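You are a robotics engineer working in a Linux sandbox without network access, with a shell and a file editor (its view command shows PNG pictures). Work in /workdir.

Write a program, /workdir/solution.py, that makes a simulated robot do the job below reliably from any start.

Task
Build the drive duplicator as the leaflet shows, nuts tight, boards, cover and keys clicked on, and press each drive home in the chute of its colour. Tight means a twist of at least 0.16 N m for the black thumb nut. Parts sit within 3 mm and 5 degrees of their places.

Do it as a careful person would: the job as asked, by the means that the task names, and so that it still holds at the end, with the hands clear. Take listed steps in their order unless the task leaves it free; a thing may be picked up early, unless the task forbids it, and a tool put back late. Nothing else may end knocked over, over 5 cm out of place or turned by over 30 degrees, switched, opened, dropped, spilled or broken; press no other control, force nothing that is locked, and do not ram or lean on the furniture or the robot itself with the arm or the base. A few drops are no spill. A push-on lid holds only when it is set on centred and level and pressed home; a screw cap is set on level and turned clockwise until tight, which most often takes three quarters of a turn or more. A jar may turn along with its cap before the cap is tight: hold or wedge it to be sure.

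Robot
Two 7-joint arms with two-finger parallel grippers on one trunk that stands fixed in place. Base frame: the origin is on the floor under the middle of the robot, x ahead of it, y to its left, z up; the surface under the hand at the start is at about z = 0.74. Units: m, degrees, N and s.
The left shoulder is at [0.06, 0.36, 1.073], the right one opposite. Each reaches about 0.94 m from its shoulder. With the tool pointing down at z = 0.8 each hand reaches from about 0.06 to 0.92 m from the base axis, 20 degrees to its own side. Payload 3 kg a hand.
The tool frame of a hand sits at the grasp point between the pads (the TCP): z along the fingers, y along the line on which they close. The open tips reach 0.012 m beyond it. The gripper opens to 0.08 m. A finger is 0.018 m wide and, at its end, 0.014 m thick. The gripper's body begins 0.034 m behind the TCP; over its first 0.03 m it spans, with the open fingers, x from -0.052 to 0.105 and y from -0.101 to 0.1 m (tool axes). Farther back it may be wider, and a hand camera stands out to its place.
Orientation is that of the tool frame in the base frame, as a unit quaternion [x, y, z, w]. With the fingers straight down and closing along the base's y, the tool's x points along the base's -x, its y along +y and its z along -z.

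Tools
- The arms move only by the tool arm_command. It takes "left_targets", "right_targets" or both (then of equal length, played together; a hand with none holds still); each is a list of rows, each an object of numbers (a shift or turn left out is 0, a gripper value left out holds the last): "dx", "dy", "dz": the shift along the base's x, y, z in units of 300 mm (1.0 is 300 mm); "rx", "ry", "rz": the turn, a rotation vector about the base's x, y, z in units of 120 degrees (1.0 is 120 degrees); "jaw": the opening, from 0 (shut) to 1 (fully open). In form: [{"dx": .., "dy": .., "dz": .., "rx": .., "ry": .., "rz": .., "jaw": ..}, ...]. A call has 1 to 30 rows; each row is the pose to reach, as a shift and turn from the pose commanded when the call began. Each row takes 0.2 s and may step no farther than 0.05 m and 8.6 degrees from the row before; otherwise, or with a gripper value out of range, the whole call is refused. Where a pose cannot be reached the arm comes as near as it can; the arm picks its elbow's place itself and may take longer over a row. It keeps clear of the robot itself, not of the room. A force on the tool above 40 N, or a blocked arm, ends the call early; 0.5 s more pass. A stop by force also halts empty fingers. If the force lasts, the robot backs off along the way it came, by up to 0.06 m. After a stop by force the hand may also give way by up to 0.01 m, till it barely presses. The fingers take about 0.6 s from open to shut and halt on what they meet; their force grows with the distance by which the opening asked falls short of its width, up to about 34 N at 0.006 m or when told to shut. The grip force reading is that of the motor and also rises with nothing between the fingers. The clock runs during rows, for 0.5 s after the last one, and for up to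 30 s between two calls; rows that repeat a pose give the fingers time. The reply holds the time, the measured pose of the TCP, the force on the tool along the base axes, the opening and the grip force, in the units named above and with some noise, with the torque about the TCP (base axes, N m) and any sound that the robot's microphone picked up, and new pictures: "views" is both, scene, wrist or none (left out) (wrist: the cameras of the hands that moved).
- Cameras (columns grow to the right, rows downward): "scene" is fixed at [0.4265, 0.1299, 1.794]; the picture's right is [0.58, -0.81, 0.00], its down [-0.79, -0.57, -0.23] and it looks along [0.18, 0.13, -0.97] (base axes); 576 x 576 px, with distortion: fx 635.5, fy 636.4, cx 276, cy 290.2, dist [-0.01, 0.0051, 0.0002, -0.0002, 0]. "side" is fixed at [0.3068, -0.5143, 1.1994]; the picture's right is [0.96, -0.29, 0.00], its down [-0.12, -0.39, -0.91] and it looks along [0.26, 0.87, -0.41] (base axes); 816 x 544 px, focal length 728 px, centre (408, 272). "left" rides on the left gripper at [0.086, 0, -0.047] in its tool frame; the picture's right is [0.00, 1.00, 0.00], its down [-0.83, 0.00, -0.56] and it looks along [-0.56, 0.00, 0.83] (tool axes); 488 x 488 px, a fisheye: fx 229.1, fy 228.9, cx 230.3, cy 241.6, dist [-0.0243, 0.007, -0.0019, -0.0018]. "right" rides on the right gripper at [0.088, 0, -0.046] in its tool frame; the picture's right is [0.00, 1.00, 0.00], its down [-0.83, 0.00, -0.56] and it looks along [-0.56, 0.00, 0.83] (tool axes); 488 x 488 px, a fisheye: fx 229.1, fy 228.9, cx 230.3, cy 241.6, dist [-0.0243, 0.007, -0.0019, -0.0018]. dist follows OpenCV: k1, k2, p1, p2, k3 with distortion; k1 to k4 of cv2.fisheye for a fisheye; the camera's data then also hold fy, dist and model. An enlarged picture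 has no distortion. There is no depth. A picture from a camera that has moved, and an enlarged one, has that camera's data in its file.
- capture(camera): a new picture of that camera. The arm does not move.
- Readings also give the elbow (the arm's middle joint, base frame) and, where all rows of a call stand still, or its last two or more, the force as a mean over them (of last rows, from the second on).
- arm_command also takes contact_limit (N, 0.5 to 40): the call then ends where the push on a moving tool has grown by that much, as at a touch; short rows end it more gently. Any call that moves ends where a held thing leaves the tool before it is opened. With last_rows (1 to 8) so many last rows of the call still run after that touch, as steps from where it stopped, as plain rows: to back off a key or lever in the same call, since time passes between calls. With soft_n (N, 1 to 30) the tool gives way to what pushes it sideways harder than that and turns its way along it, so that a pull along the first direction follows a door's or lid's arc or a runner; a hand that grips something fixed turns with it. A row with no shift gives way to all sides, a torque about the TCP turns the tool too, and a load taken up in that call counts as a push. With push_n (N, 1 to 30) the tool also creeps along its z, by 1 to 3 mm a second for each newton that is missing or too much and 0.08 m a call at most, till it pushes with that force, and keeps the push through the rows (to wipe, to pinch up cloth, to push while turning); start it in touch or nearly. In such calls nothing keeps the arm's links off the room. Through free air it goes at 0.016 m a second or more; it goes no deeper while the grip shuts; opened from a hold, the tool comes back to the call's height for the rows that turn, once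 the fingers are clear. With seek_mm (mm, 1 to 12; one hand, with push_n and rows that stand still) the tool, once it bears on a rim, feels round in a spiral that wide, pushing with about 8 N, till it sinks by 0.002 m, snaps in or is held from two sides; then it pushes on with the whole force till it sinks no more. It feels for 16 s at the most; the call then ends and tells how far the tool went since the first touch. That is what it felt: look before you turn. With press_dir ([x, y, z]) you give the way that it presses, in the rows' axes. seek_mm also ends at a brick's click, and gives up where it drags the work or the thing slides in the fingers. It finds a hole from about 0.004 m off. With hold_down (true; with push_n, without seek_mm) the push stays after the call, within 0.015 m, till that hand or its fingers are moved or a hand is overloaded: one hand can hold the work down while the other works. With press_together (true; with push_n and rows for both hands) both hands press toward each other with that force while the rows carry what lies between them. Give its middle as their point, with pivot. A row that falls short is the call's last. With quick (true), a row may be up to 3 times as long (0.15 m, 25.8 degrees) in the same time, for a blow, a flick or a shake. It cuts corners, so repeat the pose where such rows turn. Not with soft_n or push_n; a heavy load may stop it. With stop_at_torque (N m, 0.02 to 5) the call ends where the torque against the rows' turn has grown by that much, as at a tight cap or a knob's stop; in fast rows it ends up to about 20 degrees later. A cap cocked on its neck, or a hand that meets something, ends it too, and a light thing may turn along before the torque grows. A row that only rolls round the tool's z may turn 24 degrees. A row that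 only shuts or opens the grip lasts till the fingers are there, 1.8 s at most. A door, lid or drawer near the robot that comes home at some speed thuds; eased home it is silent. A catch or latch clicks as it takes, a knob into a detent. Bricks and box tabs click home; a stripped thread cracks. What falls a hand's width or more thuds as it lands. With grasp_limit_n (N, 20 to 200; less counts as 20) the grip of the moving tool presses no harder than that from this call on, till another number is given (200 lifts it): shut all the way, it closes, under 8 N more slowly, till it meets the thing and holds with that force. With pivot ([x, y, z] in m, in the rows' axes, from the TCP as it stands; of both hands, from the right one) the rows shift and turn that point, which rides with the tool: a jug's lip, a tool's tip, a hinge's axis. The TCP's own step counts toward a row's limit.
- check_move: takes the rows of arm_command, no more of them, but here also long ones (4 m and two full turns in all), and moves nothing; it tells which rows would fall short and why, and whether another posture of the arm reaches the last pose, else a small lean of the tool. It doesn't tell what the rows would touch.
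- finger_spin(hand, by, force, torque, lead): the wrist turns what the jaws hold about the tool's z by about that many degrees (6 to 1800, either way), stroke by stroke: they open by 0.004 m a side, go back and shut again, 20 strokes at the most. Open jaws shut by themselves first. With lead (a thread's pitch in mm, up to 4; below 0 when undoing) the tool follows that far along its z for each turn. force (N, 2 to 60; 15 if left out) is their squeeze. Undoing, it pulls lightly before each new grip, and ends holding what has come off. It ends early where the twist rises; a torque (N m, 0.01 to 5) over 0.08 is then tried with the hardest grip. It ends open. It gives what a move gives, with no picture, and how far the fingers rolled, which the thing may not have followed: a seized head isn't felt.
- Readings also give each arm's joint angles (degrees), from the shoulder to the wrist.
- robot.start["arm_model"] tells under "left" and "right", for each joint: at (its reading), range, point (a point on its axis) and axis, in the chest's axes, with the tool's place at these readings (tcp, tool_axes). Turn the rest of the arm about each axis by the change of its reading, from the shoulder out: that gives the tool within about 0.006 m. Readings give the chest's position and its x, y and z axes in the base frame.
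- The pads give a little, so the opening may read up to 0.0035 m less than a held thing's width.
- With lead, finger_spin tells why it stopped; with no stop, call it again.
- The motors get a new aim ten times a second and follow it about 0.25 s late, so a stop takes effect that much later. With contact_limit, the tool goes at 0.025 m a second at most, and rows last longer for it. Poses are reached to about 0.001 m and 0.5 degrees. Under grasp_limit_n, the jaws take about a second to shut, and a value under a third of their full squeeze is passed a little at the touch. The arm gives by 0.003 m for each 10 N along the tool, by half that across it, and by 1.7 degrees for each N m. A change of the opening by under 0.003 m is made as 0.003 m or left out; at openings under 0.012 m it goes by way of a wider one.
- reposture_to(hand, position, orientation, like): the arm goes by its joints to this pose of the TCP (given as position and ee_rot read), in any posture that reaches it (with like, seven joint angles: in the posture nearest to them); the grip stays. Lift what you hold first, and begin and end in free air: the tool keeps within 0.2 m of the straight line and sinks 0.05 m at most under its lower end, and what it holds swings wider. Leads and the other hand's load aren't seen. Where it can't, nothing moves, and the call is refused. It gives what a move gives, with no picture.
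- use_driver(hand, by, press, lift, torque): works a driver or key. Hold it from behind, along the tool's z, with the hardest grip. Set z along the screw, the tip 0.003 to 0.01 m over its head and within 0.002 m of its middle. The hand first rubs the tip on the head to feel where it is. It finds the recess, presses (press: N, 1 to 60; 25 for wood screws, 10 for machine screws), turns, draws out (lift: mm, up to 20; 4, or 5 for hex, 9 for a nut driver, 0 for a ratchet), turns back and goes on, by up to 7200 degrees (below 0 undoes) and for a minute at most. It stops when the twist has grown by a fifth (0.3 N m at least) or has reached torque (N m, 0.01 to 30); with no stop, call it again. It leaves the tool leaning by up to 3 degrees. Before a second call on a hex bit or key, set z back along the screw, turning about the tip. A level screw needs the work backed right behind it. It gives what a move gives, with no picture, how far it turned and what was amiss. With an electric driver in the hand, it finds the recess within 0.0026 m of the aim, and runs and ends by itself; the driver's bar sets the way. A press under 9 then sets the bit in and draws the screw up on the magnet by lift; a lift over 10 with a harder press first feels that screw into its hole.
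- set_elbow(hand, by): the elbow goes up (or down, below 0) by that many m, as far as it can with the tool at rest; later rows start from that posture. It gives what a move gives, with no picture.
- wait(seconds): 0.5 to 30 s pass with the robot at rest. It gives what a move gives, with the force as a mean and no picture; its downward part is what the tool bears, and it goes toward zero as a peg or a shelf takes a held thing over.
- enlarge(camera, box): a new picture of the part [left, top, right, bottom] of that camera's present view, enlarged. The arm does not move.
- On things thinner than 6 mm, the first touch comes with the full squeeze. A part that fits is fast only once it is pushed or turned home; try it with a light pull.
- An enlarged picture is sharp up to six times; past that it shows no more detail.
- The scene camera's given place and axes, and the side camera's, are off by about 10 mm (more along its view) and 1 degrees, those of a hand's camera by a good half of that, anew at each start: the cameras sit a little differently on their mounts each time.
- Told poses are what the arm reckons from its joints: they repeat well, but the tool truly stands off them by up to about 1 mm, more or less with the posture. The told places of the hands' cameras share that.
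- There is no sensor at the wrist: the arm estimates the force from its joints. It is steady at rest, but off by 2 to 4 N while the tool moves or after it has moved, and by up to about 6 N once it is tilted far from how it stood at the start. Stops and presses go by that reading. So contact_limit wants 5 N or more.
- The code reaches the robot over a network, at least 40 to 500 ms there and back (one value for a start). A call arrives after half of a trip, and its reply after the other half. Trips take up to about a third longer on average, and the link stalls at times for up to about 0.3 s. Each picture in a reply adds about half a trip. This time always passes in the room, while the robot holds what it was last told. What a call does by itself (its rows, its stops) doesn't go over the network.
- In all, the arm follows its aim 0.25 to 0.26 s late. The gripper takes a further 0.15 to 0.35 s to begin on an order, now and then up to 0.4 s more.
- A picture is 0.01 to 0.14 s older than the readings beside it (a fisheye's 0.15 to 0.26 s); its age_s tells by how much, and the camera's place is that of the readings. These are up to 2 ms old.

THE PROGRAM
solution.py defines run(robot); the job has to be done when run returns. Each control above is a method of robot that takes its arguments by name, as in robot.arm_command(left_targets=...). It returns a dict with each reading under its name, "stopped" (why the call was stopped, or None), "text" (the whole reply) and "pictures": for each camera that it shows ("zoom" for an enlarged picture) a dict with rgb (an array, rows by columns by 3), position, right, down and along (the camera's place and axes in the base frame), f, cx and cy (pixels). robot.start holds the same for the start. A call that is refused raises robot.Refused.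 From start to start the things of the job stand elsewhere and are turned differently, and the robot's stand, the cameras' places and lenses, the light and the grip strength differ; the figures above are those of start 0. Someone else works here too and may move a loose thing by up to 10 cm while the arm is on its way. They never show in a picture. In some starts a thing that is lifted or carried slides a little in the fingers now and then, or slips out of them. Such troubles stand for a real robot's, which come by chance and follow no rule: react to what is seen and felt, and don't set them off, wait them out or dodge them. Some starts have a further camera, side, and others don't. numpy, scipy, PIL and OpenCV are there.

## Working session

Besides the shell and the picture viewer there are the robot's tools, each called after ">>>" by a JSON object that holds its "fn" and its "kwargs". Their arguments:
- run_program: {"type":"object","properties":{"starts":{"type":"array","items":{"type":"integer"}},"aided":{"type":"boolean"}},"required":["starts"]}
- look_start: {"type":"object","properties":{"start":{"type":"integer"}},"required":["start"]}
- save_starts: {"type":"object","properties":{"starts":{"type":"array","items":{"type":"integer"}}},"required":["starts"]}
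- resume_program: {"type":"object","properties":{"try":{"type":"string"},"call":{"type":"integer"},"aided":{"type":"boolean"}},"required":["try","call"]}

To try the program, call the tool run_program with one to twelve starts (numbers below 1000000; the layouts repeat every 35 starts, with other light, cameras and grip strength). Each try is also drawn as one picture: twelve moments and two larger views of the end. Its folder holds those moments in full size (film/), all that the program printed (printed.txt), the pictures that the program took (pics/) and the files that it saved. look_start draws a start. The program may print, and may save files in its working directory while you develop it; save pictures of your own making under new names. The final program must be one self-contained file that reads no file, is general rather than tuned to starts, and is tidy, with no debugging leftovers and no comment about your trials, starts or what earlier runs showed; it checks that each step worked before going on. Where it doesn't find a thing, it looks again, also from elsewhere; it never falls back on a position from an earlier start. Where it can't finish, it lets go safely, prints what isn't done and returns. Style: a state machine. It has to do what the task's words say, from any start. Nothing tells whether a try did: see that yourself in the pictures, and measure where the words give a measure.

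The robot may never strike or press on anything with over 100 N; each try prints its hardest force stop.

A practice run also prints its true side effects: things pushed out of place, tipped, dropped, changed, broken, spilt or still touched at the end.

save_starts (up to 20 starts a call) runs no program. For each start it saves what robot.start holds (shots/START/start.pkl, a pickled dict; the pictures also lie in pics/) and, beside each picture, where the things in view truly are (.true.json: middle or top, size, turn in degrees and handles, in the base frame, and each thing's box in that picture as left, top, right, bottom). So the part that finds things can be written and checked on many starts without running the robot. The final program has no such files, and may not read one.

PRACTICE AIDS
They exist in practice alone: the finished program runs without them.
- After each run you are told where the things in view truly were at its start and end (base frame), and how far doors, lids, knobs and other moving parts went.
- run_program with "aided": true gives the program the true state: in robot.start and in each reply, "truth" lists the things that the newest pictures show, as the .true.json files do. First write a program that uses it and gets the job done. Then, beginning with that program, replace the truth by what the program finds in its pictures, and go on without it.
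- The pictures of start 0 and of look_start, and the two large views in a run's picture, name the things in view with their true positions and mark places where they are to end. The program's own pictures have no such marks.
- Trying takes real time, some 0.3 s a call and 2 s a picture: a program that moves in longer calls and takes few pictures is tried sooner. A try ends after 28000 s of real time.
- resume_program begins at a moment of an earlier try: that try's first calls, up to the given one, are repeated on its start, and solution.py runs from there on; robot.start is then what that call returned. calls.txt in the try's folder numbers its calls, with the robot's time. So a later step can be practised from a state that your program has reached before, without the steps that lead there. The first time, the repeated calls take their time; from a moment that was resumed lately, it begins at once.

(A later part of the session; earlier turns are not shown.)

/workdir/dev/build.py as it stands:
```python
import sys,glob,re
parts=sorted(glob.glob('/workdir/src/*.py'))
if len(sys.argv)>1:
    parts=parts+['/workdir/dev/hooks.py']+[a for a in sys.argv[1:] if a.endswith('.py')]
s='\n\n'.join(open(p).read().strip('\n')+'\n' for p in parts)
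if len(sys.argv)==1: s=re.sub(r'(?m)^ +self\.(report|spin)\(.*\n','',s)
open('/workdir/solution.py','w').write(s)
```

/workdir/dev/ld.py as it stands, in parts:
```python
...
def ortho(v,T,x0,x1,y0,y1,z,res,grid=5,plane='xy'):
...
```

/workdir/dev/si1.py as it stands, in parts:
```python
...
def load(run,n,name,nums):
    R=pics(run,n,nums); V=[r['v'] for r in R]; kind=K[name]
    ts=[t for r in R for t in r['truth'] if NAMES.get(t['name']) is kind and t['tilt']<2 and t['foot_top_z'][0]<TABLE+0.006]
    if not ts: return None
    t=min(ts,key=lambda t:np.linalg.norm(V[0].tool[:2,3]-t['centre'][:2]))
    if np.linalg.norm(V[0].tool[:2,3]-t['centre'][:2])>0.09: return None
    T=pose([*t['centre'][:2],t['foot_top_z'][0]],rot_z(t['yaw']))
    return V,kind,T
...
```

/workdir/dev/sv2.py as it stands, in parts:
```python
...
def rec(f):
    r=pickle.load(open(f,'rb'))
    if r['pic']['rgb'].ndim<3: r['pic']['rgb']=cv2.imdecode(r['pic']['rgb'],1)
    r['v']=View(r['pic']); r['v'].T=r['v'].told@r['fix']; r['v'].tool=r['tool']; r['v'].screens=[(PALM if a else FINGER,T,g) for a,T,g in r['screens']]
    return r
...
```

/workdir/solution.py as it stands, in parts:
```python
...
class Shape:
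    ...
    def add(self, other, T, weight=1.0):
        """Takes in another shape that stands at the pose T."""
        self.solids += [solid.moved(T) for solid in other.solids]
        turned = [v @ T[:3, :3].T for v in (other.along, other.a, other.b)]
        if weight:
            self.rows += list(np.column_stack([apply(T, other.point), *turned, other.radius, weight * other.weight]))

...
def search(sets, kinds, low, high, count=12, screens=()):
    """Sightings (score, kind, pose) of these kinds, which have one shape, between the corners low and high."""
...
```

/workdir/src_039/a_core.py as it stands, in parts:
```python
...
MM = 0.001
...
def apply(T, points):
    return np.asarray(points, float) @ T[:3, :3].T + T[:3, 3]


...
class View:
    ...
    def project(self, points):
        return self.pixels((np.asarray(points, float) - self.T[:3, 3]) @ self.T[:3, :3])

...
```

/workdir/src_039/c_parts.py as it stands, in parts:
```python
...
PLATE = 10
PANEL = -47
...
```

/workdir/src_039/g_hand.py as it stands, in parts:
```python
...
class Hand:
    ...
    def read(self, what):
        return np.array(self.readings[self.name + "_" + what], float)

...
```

```bash
cd /workdir; for d in runs/040_*; do echo "=== $d"; cat $d/printed.txt | cut -c1-250; grep '^!!' $d/log.txt | cut -c1-260; done
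```

```text
=== runs/040_start45
!! face orange drive lead 0.91 pics 0 err [0]
!! face teal drive lead 0.53 pics 0 err [0]
!! wall 0.592 clutter 5205
!! TROUBLE in sight : the switch board is not where it was
!! examine switch board [647. 409.] 202 -> False switch board z-0.5 t0 y37  true [] 13s
!! leads [[627.0, 338.0], [773.0, 143.0]] for ['switch board']
!! examine switch board [633. 335.] 225 -> True switch board z0.4 t0 y38  true [(0, 39.0, 11)] 17s
!! after recover: [('switch board', [635, 335, 751], 39.0, 0)] missing []
=== runs/040_start50
!! face teal drive lead 0.47 pics 0 err [-1]
!! face orange drive lead 0.97 pics 0 err [-1]
!! wall 0.542 clutter 6205
=== runs/040_start55
!! face orange drive lead 0.80 pics 0 err [0]
!! face teal drive lead 0.41 pics 0 err [0]
!! wall 0.596 clutter 7896
=== runs/040_start56
!! face orange drive lead 0.76 pics 0 err [0]
!! face teal drive lead 0.37 pics 0 err [1]
!! wall 0.598 clutter 8306
!! TROUBLE in carry : the left arm stopped on its way: stopped (left hand): the held thing left the tool; the commanded pose is now the measured one
!! examine connector board [645. -33.] 107 -> True connector board z1.4 t0 y-159  true [(0, -159.0, 7)] 14s
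!! after recover: [('connector board', [390, 49, 747], -165.0, 0), ('connector board', [648, -30, 747], -159.0, 0)] missing []
!! TROUBLE in sight : the connector board is not where it was
!! examine connector board [391.  51.] 148 -> False connector board z0.2 t0 y-166  true [] 12s
!! leads [[460.0, 34.0]] for ['connector board']
!! examine connector board [460.  34.] 171 -> True connector board z1.2 t0 y-166  true [(0, -166.0, 7)] 22s
!! after recover: [('connector board', [462, 34, 747], -166.0, 0), ('connector board', [605, 168, 757], -9.0, 0)] missing []
=== runs/040_start59
!! face orange drive lead 0.80 pics 0 err [0]
!! face teal drive lead 0.35 pics 0 err [0]
!! wall 0.646 clutter 9492
=== runs/040_start63
!! face orange drive lead 0.82 pics 0 err [0]
!! face teal drive lead 0.35 pics 0 err [0]
!! wall 0.592 clutter 8062
!! TROUBLE in sight : the connector board is not where it was
!! examine connector board [679. -79.] 106 -> False connector board z-0.3 t0 y180  true [] 20s
!! leads [[642.0, -122.0]] for ['connector board']
!! examine connector board [ 642. -122.] 129 -> True connector board z-0.3 t0 y179  true [(0, 179.0, 7)] 20s
!! after recover: [('connector board', [648, -127, 747], 179.0, 0), ('connector board', [533, -47, 747], 134.0, 0)] missing []
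=== runs/040_start67
!! face teal drive lead 0.50 pics 0 err [1]
!! face orange drive lead 0.94 pics 0 err [1]
!! wall 0.594 clutter 6921
```

View /workdir/runs/040_start45/film.png

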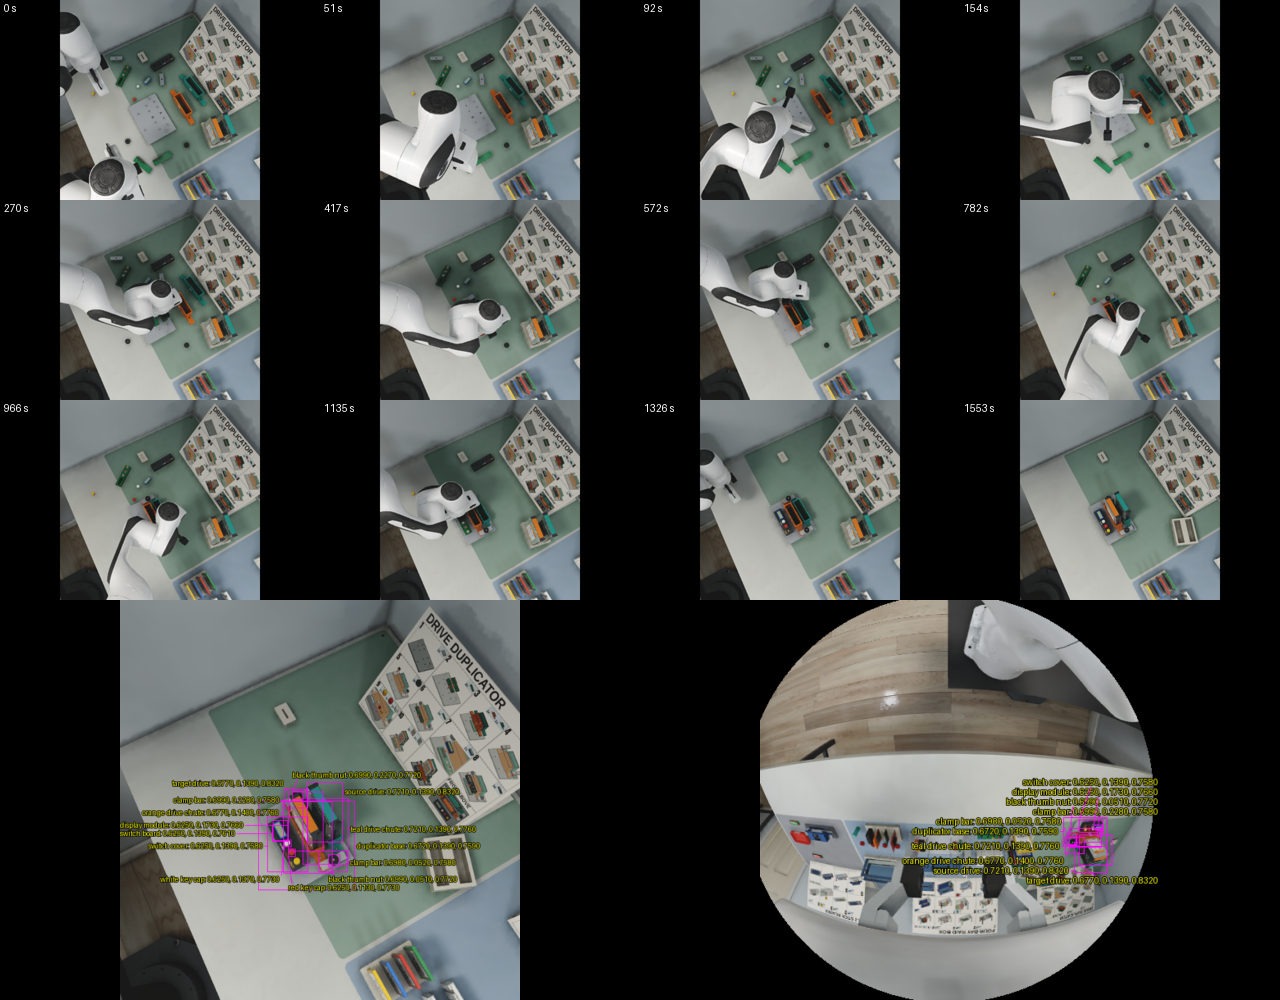

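```bash
cd /workdir; sed -n 50,113p src/c_parts.py; sed -n 278,347p src/c_parts.py; ls v | head -50; ls runs/040_start45 | grep -v '^p[0-9]' | tr '\n' ' '; grep -n "== display" -A14 runs/040_start45/log.txt | cut -c1-150 | head -5;  ls runs/040_start45 | grep inspect | tail -22 | tr '\n' ' '
```

```text
        s.box(x - 2.3, x + 2.3, -2.3, 2.3, 11.3, 21.9, foot=0.5)
    return s.done()


def chute_shape():
    s = Shape(1.5)
    for side in (-1, 1):
        s.solids += [Solid(rectangle(-55.2, 55.2, *sorted(side * np.array([14.5, 17.5]))), 0, 51.8),
                     Solid(rectangle(*sorted(side * np.array([52.2, 55.2])), -17.5, 17.5), 0, 51.8)]
        s.box(*sorted(side * np.array([54, 98])), -12, 12, 0, 5.8, foot=0.5)
        s.ring(side * 66, 0, 3.25, 5.8, wall=-1)
    outline = rectangle(-55.2, 55.2, -17.5, 17.5)
    s.rim(outline, 51.8)
    s.rim(outline, 0, face=-1, weight=0.5)
    s.uprights(outline, 0, 51.8)
    s.rim(rectangle(-51.3, 51.3, -13.55, 13.55), 49.7, wall=-1)
    return s.done()


def clamp_shape():
    s = Shape(0.7)
    s.box(-10, 10, -32, 32, 5.3, 15, foot=1, corner=2.2)
    s.box(-9.6, 9.6, -9.3, 9.3, 0, 5.3, top=0, foot=0.5)
    s.ring(0, 0, 3.35, 0, face=-1, wall=-1)
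    s.ring(0, 0, 3.35, 15, wall=-1)
    return s.done()


def nut_shape():
    s = Shape(0.6)
    s.cylinder(0, 0, 11.7, 0, 10.5, top=0, sides=0.5, foot=0.5)
    s.cylinder(0, 0, 11, 10.5, 11.5, sides=0)
    s.ring(0, 0, 3.35, 11.5, wall=-1)
    return s.done()


def display_shape():
    s = Shape(0.7)
    s.box(-20.85, 20.85, -8.95, 8.95, 6.2, 17, foot=1)
    s.box(-15, 15, -1.8, 1.8, 0, 6.2, top=0, foot=1)
    s.rim(rectangle(-18.1, 18.1, -6.55, 6.55), 17)
    return s.done()


def cover_shape():
    s = Shape()
    s.box(-63.5, 63.5, -19.5, 19.5, 0, 16.1, foot=0.5, corner=2.2)
    s.solids = [Solid(rectangle(*span), 0, 16.1) for span in (
        (-63.5, -56, -18.3, 18.3), (-62.3, -12, -19.5, -10), (-62.3, -12, 10, 19.5), (-12, 62.3, -19.5, 19.5),
        (62.3, 63.5, -18.3, 18.3))]
    s.rim(rectangle(-56, -12, -10, 10), 16.1, wall=-1)
    for x in STEMS:
        s.rim(rectangle(x - 3.6, x + 3.6, -3.6, 3.6), 16.1, wall=-1)
    return s.done()


def key_shape():
    s = Shape(0.5)
    s.cylinder(0, 0, 7.5, 0, 9.7, top=0, foot=1)
    s.solids.append(Solid(circle(0, 0, 6.5, 12), 9.7, 10.9))
    s.ring(0, 0, 7.5, 10.9, radius=1.2)
    s.ring(0, 0, 4.1, 0, face=-1, wall=-1, weight=2)
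    return s.done()

                 + grips([(-20, 9.5, 8.6, 0)], 90, 44, 4.0)
                 + askew([(-8, 9.5, 8.6, 0)], 0, 4.2, [8], (20, 40), both_ways=True), presses=presses(0, -3, 7.6, [90]))
CHUTE, KEY, DRIVE = chute_shape(), key_shape(), drive_shape()
TEAL_CHUTE, ORANGE_CHUTE = (
    Kind(name + " chute", CHUTE, 51, [Paint(colour, (-50, 50), y, 51.3) for y in (-15.6, 15.6)], HALF, CHUTE_GRIPS)
    for name, colour in (("teal", TEAL), ("orange", ORANGE)))
CLAMP = Kind("clamp bar", clamp_shape(), 15, clamp_paints(15, 15), HALF,
             grips([(0, 0, 6.5, 0)], 90, 20, 1.0, both_ways=False) + grips([(0, 0, 6.5, 0)], 0, 64, both_ways=False)
             + askew([(0, 0, 6.5, 0)], 90, 20, [8], (20, 35, 50)))
NUT = Kind("thumb nut", nut_shape(), 11.5, [Paint(BLACK, (-7, 7), (-7, 7), 11.5)], ROUND,
           grips([(0, 0, 2, 0)], 0, 23.5, pitches=(0, -8, 8, -16, 16, 24, *range(-39, -23, 3)), both_ways=False)
           + askew([(0, 0, 2, 0)], 0, 23.5, [8], pitches=(0, -12, 12, -24, 24, -30, -33, -36)))
SWITCH = Kind("switch board", switch_shape(), 7.2,
              [Paint(GREEN, (-55, 55), y, 7.8) for y in (-12, 12)] + [Paint(BLACK, (-48, -20), (-3, 3), 14)],
              holds=grips([(26, 0, 14.8, 0)], 90, 52.6, 2.0) + grips([(14, 0, 14.8, 0)], 90, 28.6, 2.0)
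              + grips([(x, 0, 1.5, abs(x) / 8) for x in (0, -25, 25, -50, 50)], 0, 32)
              + askew([(2, 0, 13, 0)], 0, 4.6, (8, 16), (20, 40), both_ways=True),
              presses=presses(-24, 0, 14, [0]))
DISPLAY = Kind("display", display_shape(), 17,
               [Paint(SCREEN, (-14, 14), (-4, 4), 17)] + [Paint(BLUE, (-16, 16), y, 17) for y in (-7.75, 7.75)], HALF,
               grips([(0, 0, 7.5, 0)], 0, 18, both_ways=False) + grips([(0, 0, 7.5, 0)], 90, 41.7, both_ways=False)
               + askew([(0, 0, 7.5, 0)], 0, 18, [8], (20, 35, 50)) + askew([(0, 0, 7.5, 0)], 90, 41.7, (), (12, 24)),
               presses(0, 0, 17, [0, 90]))
COVER = Kind("cover", cover_shape(), 16.1, [Paint(BLACK, (-58, 58), y, 16.1) for y in (-15, 15)],
             holds=grips([(x, 0, 4, abs(x) / 20) for x in (0, -25, 25)], 0, 39)
             + grips([(x, 0, 2, 0) for x in (-62.5, 62.5)], 0, 39, 3.0, (-36, -30, -24, -18, 18, 24, 30, 36))
             + grips([(-59.75, y, 10.5, 0) for y in (-4.5, 4.5)], 90, 7.5, 8.0, (-36, -27, 27, 36))
             + askew([(0, 0, 4, 0)], 0, 39, [8], (20, 35), both_ways=True),
             presses=presses(0, 0, 16.1, [0], 12))
KEY_COLOURS = {"white": WHITE, "red": RED, "yellow": YELLOW}
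WHITE_KEY, RED_KEY, YELLOW_KEY = KEYS = tuple(
    Kind(name + " key", KEY, 10, [Paint(colour, (-4, 4), (-4, 4), 10.9)], ROUND, KEY_GRIPS, presses(0, 0, 10.9, [0]))
    for name, colour in KEY_COLOURS.items())
TEAL_DRIVE, ORANGE_DRIVE = (
    Kind(name + " drive", DRIVE, 146, [Paint(colour, x, (-6, 6), 147) for x in ((-35, -5), (5, 35))],
         holds=DRIVE_GRIPS, presses=presses(0, 0, 147, [0, 45, 90, 135]))
    for name, colour in (("teal", TEAL), ("orange", ORANGE)))
# The faces of a nut look alike. That it is overturned is only found out on its stud.
OVERTURNED_NUT = Lie(NUT, 0, 0, 76, 5.7, 23.5, NUT.paints)
NUT_ON_RIM = Lie(NUT, 0, 90, 54, 5.7, 23.5, [Paint(BLACK, -11.7, (-3, 3), (3, 8))])
LIES = [Lie(CLAMP, 0, 90, 66, 10, 64, [Paint(GREY, -10, y, (8, 12)) for y in ((-28, -5), (5, 28))]),
        Lie(CLAMP, 0, 180, 75, 10, 64, clamp_paints(5.3, 0)),
        Lie(DISPLAY, 90, 38, 38, 11.6, 41.7, DISPLAY.paints[:1] + [Paint(BLUE, (-16, 16), 8.95, (9, 15))]),
        Lie(DISPLAY, 90, 90, 60, 11.6, 41.7, [Paint(BLUE, (-16, 16), 8.95, (9, 15))]),
        Lie(DISPLAY, 90, 180, 75, 11.6, 41.7, [Paint(BLUE, (-16, 16), y, 6.2) for y in (-7, 7)]),
        chute_lie(TEAL_CHUTE, TEAL), chute_lie(ORANGE_CHUTE, ORANGE), NUT_ON_RIM]
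for key, colour in zip(KEYS, KEY_COLOURS.values()):
    LIES += [Lie(key, 0, 90, 60, 5.4, 15, [Paint(colour, -7.5, (-2, 2), (3, 8))]),
             Lie(key, 0, 180, 69, 5.4, 15, [Paint(colour, (-2, 2), y, 0) for y in (-5.8, 5.8)])]


class Seat:
    """A place in the duplicator. The part first meets it `entry` mm above it, and slides in freely to `rest` mm."""

    def __init__(self, kind, label, x, y, z, entry, rest):
        self.kind, self.name, self.T = kind, (label + " " + kind.name).strip(), place(x, y, z)
        self.entry, self.rest = entry * MM, rest * MM


LEAFLET = [
    [Seat(CONNECTOR, side, 0, y, PLATE, 5, 1) for side, y in zip(("rear", "front"), ROWS.values())],
    [Seat(TEAL_CHUTE, "", 0, ROWS["A"], PLATE, 15, 0), Seat(ORANGE_CHUTE, "", 0, ROWS["B"], PLATE, 15, 0)],
    [Seat(CLAMP, side, x, y, PLATE + 0.6, 28.5, 0) for side, (x, y) in zip(HANDS, STUDS)],
    [Seat(NUT, side, x, y, PLATE + 15.6, 13.5, 6.4) for side, (x, y) in zip(HANDS, STUDS)],
    [Seat(SWITCH, "", 0, PANEL, PLATE, 5, 1)],
    [Seat(DISPLAY, "", -34, PANEL, PLATE + 7.8, 6.5, 1.5)],
    [Seat(COVER, "", 0, PANEL, PLATE, 25, 1.5)],
    [Seat(kind, "", x, PANEL, PLATE + 16.5, 6, 1.5) for kind, x in zip((WHITE_KEY, RED_KEY, YELLOW_KEY), STEMS)],
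    [Seat(kind, "", 0, y, PLATE + 8.5, 44, 6) for kind, y in zip((TEAL_DRIVE, ORANGE_DRIVE), ROWS.values())],
]
a.png
b.png
scenes0.png
scenes1.png
scenes2.png
scenes3.png
calls.txt cell01.pkl cell02.pkl cell03.pkl cell04.pkl cell05.pkl cell06.pkl cell07.pkl cell08.pkl cell09.pkl cell10.pkl cell11.pkl cell12.pkl cell13.pkl cell14.pkl cell15.pkl cell16.pkl cell17.pkl cell18.pkl film film.png log.txt over01.png over02.png over03.png pics printed.txt solution.py 317:== display -> display left cost 0.85 w 18.00 at [ 0.  0. 20.] z [ 0.  0. -1.] askew 0 call 811 pic 240 t 1752
318-   #812 1111.0 l arm_  [617.5 113.5 836.6] F [ 0.5 -0.9 -0.3] w27.6 g0 
319-   #813 1112.1 l repo  [617.6 114.5 870.1] F [ 1.5 -0.7  0.2] w27.6 g0 
320-   #814 1113.7 l repo  [738.  318.8 870.3] F [ 0.1 -3.2  1.7] w27.6 g0 
321-   #815 1114.7 l repo  [738.8 318.2 815.1] F [0.9 0.1 0.3] w27.6 g0 
p261_inspect.pkl p262_inspect.pkl p263_inspect.pkl p275_inspect.pkl p276_inspect.pkl p277_inspect.pkl p278_inspect.pkl p279_inspect.pkl p287_inspect.pkl p288_inspect.pkl p289_inspect.pkl p290_inspect.pkl p291_inspect.pkl p300_inspect.pkl p301_inspect.pkl p302_inspect.pkl p303_inspect.pkl p304_inspect.pkl p316_inspect.pkl p317_inspect.pkl p332_inspect.pkl p333_inspect.pkl 
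```

```bash
cd /workdir; cat > /tmp/d.py <<'E'
exec(open('/workdir/dev/sv2.py').read())
ims=[]
for n in (45,56,67,55):
    D=f'/workdir/runs/040_start{n}/'; txt=open(D+'log.txt').read()
    import re
    m=re.findall(r'== cover -> cover.*pic (\d+)',txt)[-1]; k=int(m)
    fs=sorted(glob.glob(D+'p*_inspect.pkl')); fs=[f for f in fs if int(os.path.basename(f)[1:4])<k]
    C=pickle.load(open(sorted(glob.glob(D+'cell*.pkl'))[-1],'rb')); B=C['things'][0][1]
    best=None
    for f in fs[-4:]:
        r=rec(f); uv=r['v'].project(apply(B,np.array([[-34,PANEL,PLATE+24.8]])*MM))[0]
        sz=r['v'].rgb.shape[0]; s=-np.abs(uv/sz-0.5).max()
        if best is None or s>best[0]+0.1: best=(s,r)
    ims.append(lab(ortho(best[1]['v'],B,-62,-6,PANEL-16,PANEL+16,PLATE+24.8,0.1,grid=0),n))
cv2.imwrite('v/a.png',np.vstack([np.hstack(ims[:2]),np.hstack(ims[2:])]))
E
python3 /tmp/d.py; ls start0/pics; ls *.png leaf* 2>/dev/null
```

```text
000_left.json
000_left.png
000_right.json
000_right.png
000_scene.json
000_scene.png
000_side.json
000_side.png
```

View /workdir/v/a.png

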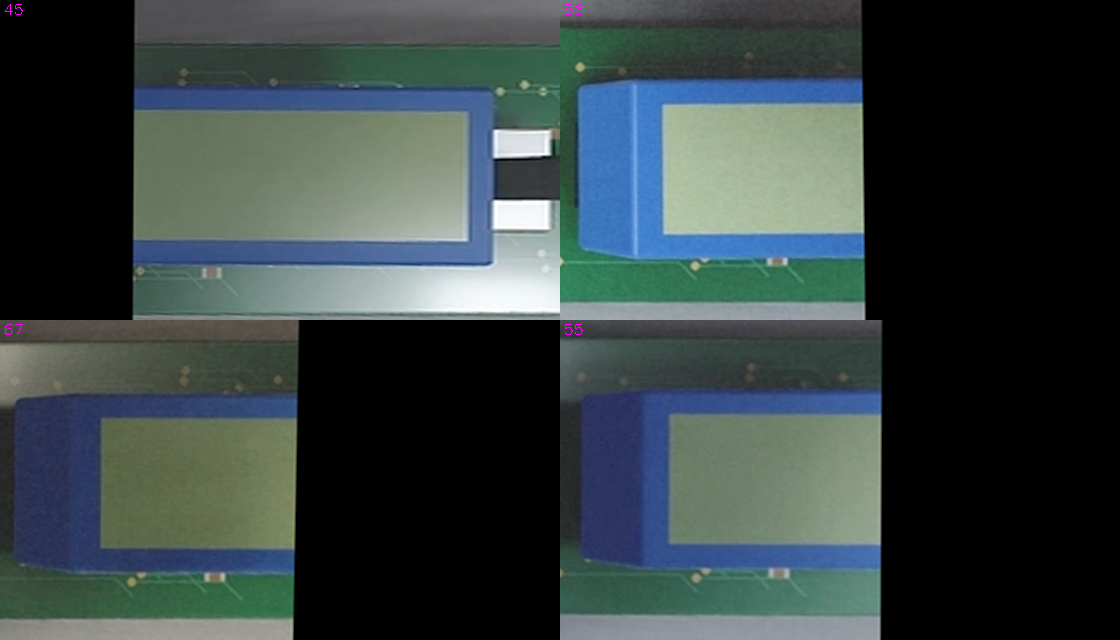

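```bash
cd /workdir; cp -r src src_040; python3 dev/build.py; wc solution.py; python3 - <<'E'
import ast,re,collections
s=open('/workdir/solution.py').read(); t=ast.parse(s)
words=collections.Counter(re.findall(r'[A-Za-z_]\w*',s))
names=set()
for n in ast.walk(t):
    if isinstance(n,(ast.FunctionDef,ast.ClassDef)): names.add(n.name)
    if isinstance(n,ast.Name) and isinstance(n.ctx,ast.Store): names.add(n.id)
    if isinstance(n,ast.Attribute) and isinstance(n.ctx,ast.Store): names.add(n.attr)
    if isinstance(n,ast.arg): names.add(n.arg)
    if isinstance(n,(ast.Import,ast.ImportFrom)): names|={a.asname or a.name for a in n.names}
print('used once:',[n for n in names if words[n]<2])
for f in ast.walk(t):
    if isinstance(f,ast.FunctionDef):
        st={n.id for n in ast.walk(f) if isinstance(n,ast.Name) and isinstance(n.ctx,ast.Store)}|{a.arg for a in f.args.args}
        ld={n.id for n in ast.walk(f) if isinstance(n,ast.Name) and isinstance(n.ctx,ast.Load)}
        if st-ld-{'_','self'}: print('unused in',f.name,st-ld-{'_','self'})
print([l for l in s.split('\n') if re.search(r'report|spin\b|truth|open\(|pickle|trial run|start \d|debug|TODO',l)])
E
cat src/a_core.py
```

```text
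  2543  16988 128564 solution.py
used once: []
unused in stereo {'cost'}
[]
"""Builds the drive duplicator and presses the drives home.

The hand cameras find the parts by fitting models of their edges. A planner picks the hand, the grip and a clear way
for each part, and the state machine Job takes it to its seat, clicks or screws it on, and checks the result.
"""
import contextlib
import copy
import functools
import math
import re

import cv2
import numpy as np
from scipy.optimize import least_squares
from scipy.spatial import cKDTree
from scipy.spatial.distance import cdist
from scipy.spatial.transform import Rotation

cv2.setNumThreads(1)

MM = 0.001
HANDS = ("left", "right")
UP = np.array([0.0, 0.0, 1.0])
TABLE = 0.74
NO_POINTS = np.zeros((0, 3))
OPEN = 80 * MM
TONES = np.array([[0.3, 0.5, 0.2], [0.6, -0.6, 0], [0.25, 0.25, -0.5]], np.float32)
PLATE_TONES = np.array([5.18, -0.03, -0.03])


# ---------------------------------------------------------------- poses

def pose(p=(0, 0, 0), R=None):
    T = np.eye(4)
    T[:3, 3] = p
    if R is not None:
        T[:3, :3] = R
    return T


def place(x=0.0, y=0.0, z=0.0, yaw=0.0):
    """An upright pose, given in mm and degrees."""
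    return pose(np.array([x, y, z]) * MM, rot_z(yaw))


def rot(v):
    return cv2.Rodrigues(np.asarray(v, float))[0]


def rot_x(deg):
    return rot([math.radians(deg), 0, 0])


def rot_y(deg):
    return rot([0, math.radians(deg), 0])


def rot_z(deg):
    return rot([0, 0, math.radians(deg)])


def rotvec(R):
    return Rotation.from_matrix(R[:3, :3]).as_rotvec()


def inv(T):
    return pose(-T[:3, :3].T @ T[:3, 3], T[:3, :3].T)


def apply(T, points):
    return np.asarray(points, float) @ T[:3, :3].T + T[:3, 3]


def shifted(T, d):
    return pose(T[:3, 3] + d, T[:3, :3])


def yaw_of(T):
    return math.degrees(math.atan2(T[1, 0] - T[0, 1], T[0, 0] + T[1, 1]))


def wrap(deg):
    return (deg + 180) % 360 - 180


def unit(v):
    return v / (np.linalg.norm(v, axis=-1, keepdims=True) + 1e-12)


def angle_between(A, B):
    return math.degrees(np.linalg.norm(rotvec(A[:3, :3].T @ B[:3, :3])))


def blend(A, B, s):
    turn = rotvec(B[:3, :3] @ A[:3, :3].T)
    return pose(A[:3, 3] + s * (B[:3, 3] - A[:3, 3]), rot(s * turn) @ A[:3, :3])


DOWN = np.diag([-1.0, 1.0, -1.0])


def tool_down(yaw, pitch=0.0):
    """Fingers down, turned by yaw; a positive pitch swings the tips away from the camera's side."""
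    return rot_z(yaw) @ rot_y(-pitch) @ DOWN


# ---------------------------------------------------------------- pictures

class View:
    """A picture with its camera. T is the camera's pose in the base frame."""

    def __init__(self, picture):
        self.rgb = np.ascontiguousarray(picture["rgb"])
        axes = np.array([picture["right"], picture["down"], picture["along"]], float).T
        u, _, vt = np.linalg.svd(axes)
        self.told = pose(picture["position"], u @ vt)
        self.T = self.told.copy()
        self.f = np.array([picture["f"], picture.get("fy", picture["f"])], float)
        self.c = np.array([picture["cx"], picture["cy"]], float)
        self.model = picture.get("model")
        self.dist = np.array(picture["dist"], float) if self.model else None
        self.size = np.array(self.rgb.shape[1::-1])
        self.screens, self.mask, self.grey = [], None, PLATE_TONES

    def pixels(self, q):
        """Pixels of points that are given in the camera's frame."""
        q = np.asarray(q, float)
        if self.model == "fisheye":
            r = np.hypot(q[..., 0], q[..., 1]) + 1e-12
            t = np.arctan2(r, q[..., 2])
            k = self.dist
            s = t * t
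            xy = q[..., :2] * (t * (1 + s * (k[0] + s * (k[1] + s * (k[2] + s * k[3])))) / r)[..., None]
        else:
            xy = q[..., :2] / np.maximum(q[..., 2:], 1e-6)
            if self.model:
                k1, k2, p1, p2, k3 = self.dist
                x, y = xy[..., 0], xy[..., 1]
                s = np.minimum(x * x + y * y, 4.0)
                g = 1 + s * (k1 + s * (k2 + s * k3))
                xy = np.stack([x * g + 2 * p1 * x * y + p2 * (s + 2 * x * x),
                               y * g + p1 * (s + 2 * y * y) + 2 * p2 * x * y], -1)
        return xy * self.f + self.c

    def project(self, points):
        return self.pixels((np.asarray(points, float) - self.T[:3, 3]) @ self.T[:3, :3])

    def rays(self, uv):
        """Directions in the base frame along which these pixels look."""
        xy = (np.asarray(uv, float) - self.c) / self.f
        if self.model == "fisheye":
            r = np.linalg.norm(xy, axis=-1, keepdims=True) + 1e-12
            t, k = r.copy(), self.dist
            for _ in range(8):
                s = t * t
                t = r / (1 + s * (k[0] + s * (k[1] + s * (k[2] + s * k[3]))))
            q = np.concatenate([xy / r * np.sin(t), np.cos(t)], -1)
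        else:
            q = np.concatenate([xy, np.ones_like(xy[..., :1])], -1)
            for _ in range(4 if self.model else 0):
                q[..., :2] += xy - (self.pixels(q) - self.c) / self.f
        return unit(q) @ self.T[:3, :3].T

    def on_plane(self, uv, z):
        d = self.rays(uv)
        return self.T[:3, 3] + d * ((z - self.T[2, 3]) / d[..., 2])[..., None]

    def inside(self, uv, margin=2):
        return np.all((uv >= margin) & (uv <= self.size - 1 - margin), -1)
```

```bash
cd /workdir; cat src/h_find.py
```

```text
# ---------------------------------------------------------------- searching the table for a shape

BINS, RIM_POINTS = 12, 56
CORNERS = np.array([(0.22, -0.4), (1.05, 0.7)])


def clear_of_hand(view, uv):
    """Which of these pixels show the table, not the hand."""
    if view.mask is None:
        view.mask = np.ones(view.rgb.shape[:2], np.uint8)
        for shape, T, _ in view.screens:
            corners = apply(inv(view.T) @ T, shape.solids[0].corners)
            lines = np.linspace(corners[:, None], corners[None], 9).reshape(-1, 3)
            seen = view.pixels(lines[lines[:, 2] > 0.2 * np.linalg.norm(lines, axis=1)])
            if len(seen) and (shape is FINGER or not view.model):
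                cv2.fillConvexPoly(view.mask, cv2.convexHull(seen.astype(np.int32)), 0)
        view.mask = cv2.erode(view.mask, np.ones((9, 9), np.uint8), borderValue=0)
    return sample(view.mask, uv) * view.inside(uv) > 0


def edge_maps(views, height, low, high, cell):
    """For each direction, how clearly an edge crosses each cell of a level plane, and where that plane is seen."""
    x, y = (np.arange(a, b, cell) for a, b in zip(low, high))
    maps, seen = np.zeros((BINS, len(x), len(y)), np.float32), np.zeros((len(x), len(y)), bool)
    for view in views:
        rim = np.array([(u, v) for u in (0, 0.5, 1) for v in (0, 0.5, 1)]) * view.size
        rays = view.rays(rim)
        rays[:, 2] = np.minimum(rays[:, 2], -0.1)
        ends = (view.T[:3, 3] + rays * (height - view.T[2, 3]) / rays[:, 2:])[:, :2]
        (i0, j0), (i1, j1) = (np.clip((f(ends, 0) - low) / cell, 0, seen.shape).astype(int) for f in (np.min, np.max))
        if min(i1 - i0, j1 - j0) < 8:
            continue
        uv = np.float32(view.project(np.stack(np.broadcast_arrays(x[i0:i1, None], y[j0:j1], height), -1)))
        valid = cv2.erode(clear_of_hand(view, uv).astype(np.uint8), np.ones((3, 3), np.uint8)) > 0
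        blur = 0.5 * cell * view.f[0] / (view.T[2, 3] - height)
        flat = sample(smoothed(view, 0.7 if blur < 1 else 1.4 if blur < 2 else 2.8), uv)
        edges = directions(flat, 0.014) * valid[..., None]
        clearness = total(edges * edges) + 1e-9
        for k, angle in enumerate(np.arange(BINS) * 2 * np.pi / BINS):
            along = np.maximum(0, edges @ np.float32([-math.cos(angle), math.sin(angle)]))
            np.maximum(maps[k, i0:i1, j0:j1], along * along * along / clearness, out=maps[k, i0:i1, j0:j1])
        seen[i0:i1, j0:j1] |= valid
    return maps, seen


def template(kind, yaw, eye):
    """The places and directions of a kind's edges in the level plane of its top, as seen from the direction eye.

    Of a part that stands upright, only the rims of its top count."""
    shape, R = kind.shape, rot_z(yaw)
    index = np.flatnonzero((shape.a[:, 2] - shape.b[:, 2] > 0.9) & (np.abs(shape.point[:, 2] - kind.top) < 4 * MM))
    points = shape.point[index] + shape.b[index] * shape.radius[index, None]
    if kind.fallen:
        index, points = shape.visible(eye @ R)
    some = np.linspace(0, len(index) - 1, RIM_POINTS).astype(int)
    flat = np.column_stack([np.eye(2), -eye[:2] / eye[2]]) @ R
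    x, y = flat @ shape.along[index[some]].T
    return (points[some] - kind.top * UP) @ flat.T, np.round(np.arctan2(x, -y) * BINS / np.pi).astype(int) % BINS


def candidates(views, kind, foot, low, high, count):
    """The likeliest poses of a kind within the corners low and high. For a lie, the views have to look one way.

    Edges have to be there both along and across it, so that long straight lines don't pass for it."""
    eye, halves = (-views[0].T[:3, 2], 2) if kind.fallen else (UP, 1)
    radius = np.linalg.norm(template(kind, 0, eye)[0], axis=1).max()
    cell = 0.65 * MM + radius / 60
    yaws = [0] if kind.round else np.linspace(0, 180 * halves, halves * round(2 * radius / cell), endpoint=False)
    templates = [template(kind, yaw, eye) for yaw in yaws]
    edge = math.ceil(max(np.abs(points).max() for points, _ in templates) / cell) + 1
    low = np.asarray(low) - edge * cell
    maps, seen = edge_maps(views, foot + kind.top, low, np.asarray(high) + edge * cell, cell)
    crowd = cv2.blur(maps.mean(0), (9, 9))
    for edges in maps:
        edges[:] = np.where(seen, cv2.GaussianBlur(edges, (0, 0), 0.7) - crowd, 0.15)
    n, m = np.array(seen.shape) - 2 * edge
    best, turn = np.full((n, m), -1.0, np.float32), np.zeros((n, m))
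    for yaw, (points, bins) in zip(yaws, templates):
        sums, groups = np.zeros((2, n, m), np.float32), (bins - bins[0] + BINS // 4) % BINS // (BINS // 2)
        for group, k, (i, j) in zip(groups, bins, edge + np.round(points / cell).astype(int)):
            sums[group] += maps[k][i:i + n, j:j + m]
        counts = np.maximum(1, np.bincount(groups, minlength=2)).tolist()
        score = ((sums[0] + sums[1]) / RIM_POINTS + np.minimum(sums[0] / counts[0], sums[1] / counts[1])) / 2
        turn[score > best] = yaw
        best = np.maximum(best, score)
    peaks = np.argwhere((best >= cv2.dilate(best, np.ones((9, 9), np.uint8))) & (best > 0.2))
    peaks = peaks[np.argsort(-best[tuple(peaks.T)])[:count]]
    return [pose((*(low + (p + edge) * cell), foot), rot_z(turn[tuple(p)])) for p in peaks]


def colours(view, kind, paint, T):
    """The tones of a patch of paint, or None where the view doesn't show it."""
    eye = apply(inv(T), view.T[:3, 3])
    uv = view.project(apply(T, paint.points))
    shown = clear_of_hand(view, uv) & (unit(eye - paint.points)[:, 2] > 0.2)
    shown &= ~kind.shape.hides(paint.points, eye, -0.8 * MM)
    return tones(sample(view.rgb, uv[None, shown]))[0] - view.grey if shown.mean() > 0.5 else None


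def likeness(views, kind, T):
    """How well a kind's colours agree with the pictures, from 0 to 1. The best view counts, since others may glare."""
    matches = []
    for paint in kind.paints:
        found = [tones for tones in (colours(view, kind, paint, T) for view in views) if tones is not None]
        if found:
            matches.append(max(map(paint.agreement, found)))
    return np.mean(matches) if matches else 0.0


def showing(views, shape, T):
    """Those of the views that show some of the shape."""
    points = apply(T, np.vstack([shape.corners, shape.middle]))
    return [view for view in views if view.inside(view.project(points)).any()]


def alike(kind, A, B, distance=4 * MM, angle=6):
    """Whether two poses are about the same for a thing of this kind."""
    return np.linalg.norm(A[:3, 3] - B[:3, 3]) < distance and (
        kind.round or min(angle_between(A @ place(yaw=turn), B) for turn in kind.turns) < angle)


def grounded(shape, T):
    """The pose T, set upright on the table. A drive may stand a little higher, in its rack."""
    return pose((*T[:2, 3], TABLE + 2 * MM * (shape is DRIVE)), rot_z(yaw_of(T)))


def appraise(sets, kind, T, screens=()):
    """How well the sets of pictures, each taken from one place, bear out a kind near the pose T; and its pose."""
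    shape, fits, T = kind.shape, [], grounded(kind.shape, T)
    corners, screens = apply(T, shape.corners), [screen for screen in screens if screen[0] is not shape]
    sets = [views for views in sets if hidden(corners, views[0].T[:3, 3], screens).mean() < 0.3] or sets
    spread = (3, 3, 1.5, 1, 1, 3) if shape is DRIVE else (3, 3, 0.7, 0.3, 0.3, 3)
    poses = [T @ place(yaw=yaw) for yaw in (range(-6, 7, 2) if kind.fallen else [0])]
    for views in sorted(sets, key=lambda views: np.linalg.norm(views[0].T[:3, 3] - T[:3, 3]))[:3]:
        views = showing(views, shape, T)
        if any(clear_of_hand(view, view.project(apply(T, [kind.top * UP])))[0] for view in views):
            rough = sweep(views, shape, poses, lattice(np.eye(3)[:2], 4, 1), count=2)
            found, support = best_fit(views, shape, rough, spread, (1.5, 1.0, 0.7))
            fits.append((support * likeness(views, kind, found) ** 0.7, found))
    if not fits:
        return 0.0, T
    fits.sort(key=lambda found: -found[0])
    return np.mean([score for score, _ in fits[:2]]), fits[0][1]


def search(sets, kinds, low, high, count=12, screens=()):
    """Sightings (score, kind, pose) of these kinds, which have one shape, between the corners low and high."""
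    shape, sightings, tried = kinds[0].shape, [], []
    everywhere, lying = [view for views in sets for view in views], kinds[0].fallen
    for views in [[view] for view in everywhere] if lying else sets:
        below, reach = views[0].T[:2, 3], 0.85 * (views[0].T[2, 3] - TABLE)
        frame = np.array([(0, 0), (0, 1), (1, 0), (1, 1)])
        ends = np.vstack([view.on_plane(view.size * frame, TABLE) for view in views])
        near = np.max([low, below - reach, ends[:, :2].min(0)], 0)
        far = np.min([high, below + reach, ends[:, :2].max(0)], 0)
        if np.any(far - near < 0.02):
            continue
        for T in candidates(views, kinds[0], TABLE + 4 * MM * (shape is DRIVE), near, far, 2 if lying else count):
            if any(alike(kinds[0], T, other, 2 * MM, 2) for other in tried):
                continue
            tried.append(T)
            for kind in kinds:
                for turned in [T @ place(yaw=yaw) for yaw in (HALF if len(kind.turns) == 1 else (0,))]:
                    if likeness(showing(everywhere, shape, T), kind, turned) > 0.3:
                        score, found = appraise(sets, kind, turned, screens)
                        sightings += [(score, kind, found)] * int(score > 0.3)
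    return sightings


def locate(sets, kind, spot):
    """The score and the pose of a kind near spot, in sets of close pictures from several sides.

    The part may have come to rest on something else, level or leaning. The edges found have to run the right way,
    since grain and soft shadows yield edges anywhere."""
    shape, views, pivot = kind.shape, sum(sets, []), pose(kind.shape.middle)
    starts, found = [], []
    for own in sets[:2]:
        for foot in TABLE + np.array([0, 12 * MM]):
            for T in candidates(own, kind, foot, spot - 0.025, spot + 0.025, 1):
                sight = own[0].T[:3, 3] - T[:3, 3]
                starts += [shifted(T @ place(yaw=yaw), rise * MM * sight / sight[2]) for rise in (0, 4, 8)
                           for yaw in (HALF if len(kind.turns) == 1 else [0])]
    leans = [pivot @ pose(R=turn(angle)) @ inv(pivot) for turn in (rot_x, rot_y) for angle in (-18, -11, -5, 5, 11, 18)]
    for tilts, loose, doubt in (([np.eye(4)], 0.3, 0), (leans, 10, 0.08)):
        tilted = [T @ tilt for T in starts for tilt in tilts]
        for T in sweep(views, shape, tilted, lattice(np.eye(3)[:2], 4, 1), count=4):
            T, _ = fit(views, shape, T, (5, 5, 5, loose, loose, 5), (3, 2, 1.5, 1, 0.7))
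            support = np.mean([fit(own, shape, T, (0.7, 0.7, 0.7, 0.3, 0.3, 0.7), (1, 0.5))[1] for own in sets])
            support *= np.clip(flow(views, shape, T, np.zeros((1, 3)))[0] / 0.55, 0, 1)
            sunk = apply(T, shape.skin)[:, 2].min() < TABLE - 2.5 * MM
            found.append((support * likeness(views, kind, T) ** 0.7 - doubt - 0.2 * sunk, T))
    return max(found + [(0.0, None)], key=lambda fitted: fitted[0])


def fresh_patches(before, after, known):
    """The poses of the patches, the largest first, in which the picture after has new edges, away from known things."""
    cell, level = 1.5 * MM, TABLE + 8 * MM
    old, new = (edge_maps([view], level, *CORNERS, cell)[0] for view in (before, after))
    fresh = np.max([now - cv2.dilate(then, np.ones((3, 3), np.uint8)) for then, now in zip(old, new)], 0)
    fresh = np.uint8(cv2.blur(np.maximum(fresh, 0), (7, 7)) > 0.4)
    for thing in known:
        outline = after.on_plane(after.project(apply(thing.T, thing.kind.shape.corners)), level)
        hull = cv2.convexHull(np.int32((outline[:, :2] - CORNERS[0]) / cell)[:, ::-1])
        cv2.polylines(cv2.fillConvexPoly(fresh, hull, 0), [hull], True, 0, 20)
    patches = sorted(cv2.findContours(fresh, cv2.RETR_EXTERNAL, cv2.CHAIN_APPROX_SIMPLE)[0], key=cv2.contourArea)
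    boxes = [cv2.minAreaRect(patch[:, 0, ::-1]) for patch in patches[::-1] if cv2.contourArea(patch) > 150]
    return [pose((*(CORNERS[0] + cell * np.array(middle)), TABLE), rot_z(yaw + 90 * (width > length)))
            for middle, (length, width), yaw in boxes]


def label_lead(views, drive, others):
    """By how much the face that should bear a drive's label is lighter than its back, which is black."""
    lights = []
    for side in (-1, 1):
        own = np.array([(x, 13 * side, z) for x in (-42, -38, 38, 42) for z in range(90, 138, 4)]) * MM
        points, found = apply(drive.T, own), []
        for view in views:
            uv, eye = view.project(points), view.T[:3, 3]
            shown = clear_of_hand(view, uv) & (side * unit(apply(inv(drive.T), eye) - own)[:, 1] > 0.2)
            shown &= ~hidden(points, eye, [(other.kind.shape, other.T, 3 * MM) for other in others])
            found += list((tones(sample(view.rgb, uv[None]))[0] - view.grey)[shown, 0])
        lights.append(np.median(found) if len(found) > 8 else -1.05)
    return lights[0] - lights[1]


def overlap(kind, T, other, at):
    """Whether two things at these poses would stand in each other."""
    return any(np.mean(box_room(apply(inv(B) @ A, a.skin), b.low, b.high) < 0) > 0.3
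               for a, A, b, B in ((kind.shape, T, other.shape, at), (other.shape, at, kind.shape, T)))


def choose(sightings, wanted, taken=()):
    """The best sightings, as many of each part as the list wanted names. Small things give way to large ones."""
    wanted, chosen = list(wanted), []
    for _, kind, T in sorted(sightings, key=lambda s: -s[0] - 2 * np.ptp(s[1].part.shape.corners, axis=0).max()):
        if kind.part in wanted and not any(overlap(kind, T, other.kind, other.T) for other in chosen + list(taken)):
            wanted.remove(kind.part)
            chosen.append(Thing(kind, T))
    return chosen


def stereo(views, things):
    """Points above the table, apart from these things, in whole pictures that were taken side by side."""
    first = views[0]
    known = np.zeros(first.rgb.shape[:2], np.uint8)
    for thing in things:
        for solid in thing.kind.shape.solids:
            hull = cv2.convexHull(first.project(apply(thing.T, solid.corners)).astype(np.int32))
            cv2.fillConvexPoly(known, hull, 1)
    uv = np.stack(np.meshgrid(*(np.arange(0, n, 2.0) for n in first.size)), -1)
    rays, eye = first.rays(uv), first.T[:3, 3]
    valid = (rays[..., 2] < -0.55) & ((rays @ first.tool[:3, :3]) @ (0.2, 0, 1) > 0.1) & clear_of_hand(first, uv)
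    valid &= cv2.dilate(known, np.ones((13, 13), np.uint8))[::2, ::2] == 0
    rays /= -np.minimum(rays[..., 2:], -0.4)
    fine = np.float32(np.stack(np.meshgrid(*(np.arange(n) / 8 for n in first.size)), -1))

    def power(image):
        return cv2.blur(total(image * image), (7, 7))[::2, ::2]

    own, *rest = (image - cv2.GaussianBlur(image, (0, 0), 3) for image in (smoothed(view, 0.7) for view in views))
    detail = power(own)
    drops = 1 / np.linspace(1 / (eye[2] - TABLE + 0.04), 1 / (eye[2] - TABLE - 0.22), 80)
    costs = np.zeros((len(drops), *detail.shape), np.float32)
    for cost, drop in zip(costs, drops):
        for view, image in zip(views[1:], rest):
            seen = sample(image, sample(np.float32(view.project(eye + drop * rays[::4, ::4])), fine))
            cost += power(own - seen) / (detail + 2e-4) / len(rest)
    best = np.clip(costs.argmin(0), 3, len(drops) - 4)
    far, before, at, after, near = (np.take_along_axis(costs, best[None] + k, 0)[0] for k in (-3, -1, 0, 1, 3))
    for k in range(-4, 5):
        np.put_along_axis(costs, np.clip(best[None] + k, 0, len(drops) - 1), 9, 0)
    valid &= (detail > 4e-4) & (at < 0.5) & (np.minimum(far, near) > at + 0.12) & (costs.min(0) > 1.5 * at + 0.08)
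    level = best + np.clip(0.5 * (before - after) / np.maximum(before - 2 * at + after, 1e-6), -1, 1)
    points = eye + rays[valid] * np.interp(level[valid], np.arange(len(drops)), drops)[:, None]
    return points[points[:, 2] > TABLE + 8 * MM]


def columns(clouds, things):
    """Short posts under those points which two of the clouds agree on and none of these things explain."""
    points = np.vstack(clouds)
    witnesses = sum(cKDTree(cloud).query(points, distance_upper_bound=0.02)[0] < 1 for cloud in clouds)
    points = points[(witnesses > 1) & (cKDTree(points).query_ball_point(points, 7 * MM, return_length=True) >= 8)]
    for thing in things:
        points = points[box_room(apply(inv(thing.T), points), thing.kind.shape.low, thing.kind.shape.high) > 10 * MM]
    cells = np.unique(np.round((points - TABLE * UP) / (7 * MM)), axis=0)
    cells = np.unique(np.vstack([cells, cells - (0, 0, 3), cells - (0, 0, 6)]), axis=0)
    return cells[cells[:, 2] > 0] * 7 * MM + TABLE * UP


def left_edge(wholes):
    """The y of the first long straight line on the left, where the mat ends before the wall, or None."""
    low, cell = np.array([0.62, 0.46]), 2 * MM
    maps, seen = edge_maps(wholes, TABLE, low, (0.9, 0.8), cell)
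    share = maps[BINS // 2].sum(0) / np.maximum(seen.sum(0), 40)
    return low[1] + cell * np.argmax(share > 0.75) if share.max() > 0.75 else None


def calibrate(sets, wholes, guess):
    """Finds the error of the camera's mount from sets of pictures of the base and whole ones of the open fingers.

    Gives it together with the base's pose and the share of edges found."""
    spread = np.array([30, 30, 0.5, 0.1, 0.1, 10, 8, 8, 8, 0.8, 0.8, 0.8])
    seen = []
    for views in sets:
        for view in views:
            view.T = view.told
        for T in candidates(views, BASE, TABLE, guess[:2, 3] - 0.04, guess[:2, 3] + 0.04, 1):
            sight = unit(T[:3, 3] - views[0].T[:3, 3])
            poses = [shifted(T @ place(yaw=half + yaw), depth * MM * sight)
                     for half in HALF for yaw in (-1, 0, 1) for depth in range(-15, 16, 5)]
            poses = sweep(views, BASE.shape, poses, lattice(np.eye(3)[:2], 5, 1))
            seen.append((views[0], *best_fit(views, BASE.shape, poses, (3, 3, 4, 1, 1, 1))))
    if len(seen) < 3:
        return np.eye(4), guess, 0.0
    frame = max(seen, key=lambda found: found[2])[1]
    frame = pose((*frame[:2, 3], TABLE), rot_z(yaw_of(frame)))

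    def base(x, view):
        return view.told @ inv(view.told @ twist(x[6:])) @ frame @ twist(x[:6])

    def pads(x, view):
        return view.told @ inv(view.told @ twist(x[6:])) @ view.tool

    def misses(x):
        return np.concatenate([0.3 * x / spread] + [untwist(inv(T) @ base(x, view)) * (2, 2, 1, 1, 1, 4) * support
                                                    for view, T, support in seen])

    rough = least_squares(lambda x: misses(x - 1), np.ones(12), loss="soft_l1", diff_step=1e-3).x - 1
    sights = [(view, BASE.shape, base) for views in sets for view in views]
    x, _ = adjust(sights, rough, spread, (1.5, 1, 0.7))
    for view in map(copy.copy, wholes):
        view.T, view.screens = view.told, []
        sights.append((view, PADS, pads))
    x, support = adjust(sights, x, spread, (3, 2, 1.5, 1, 0.7, 0.5, 0.4))
    return twist(x[6:]), frame @ twist(x[:6]), support
```

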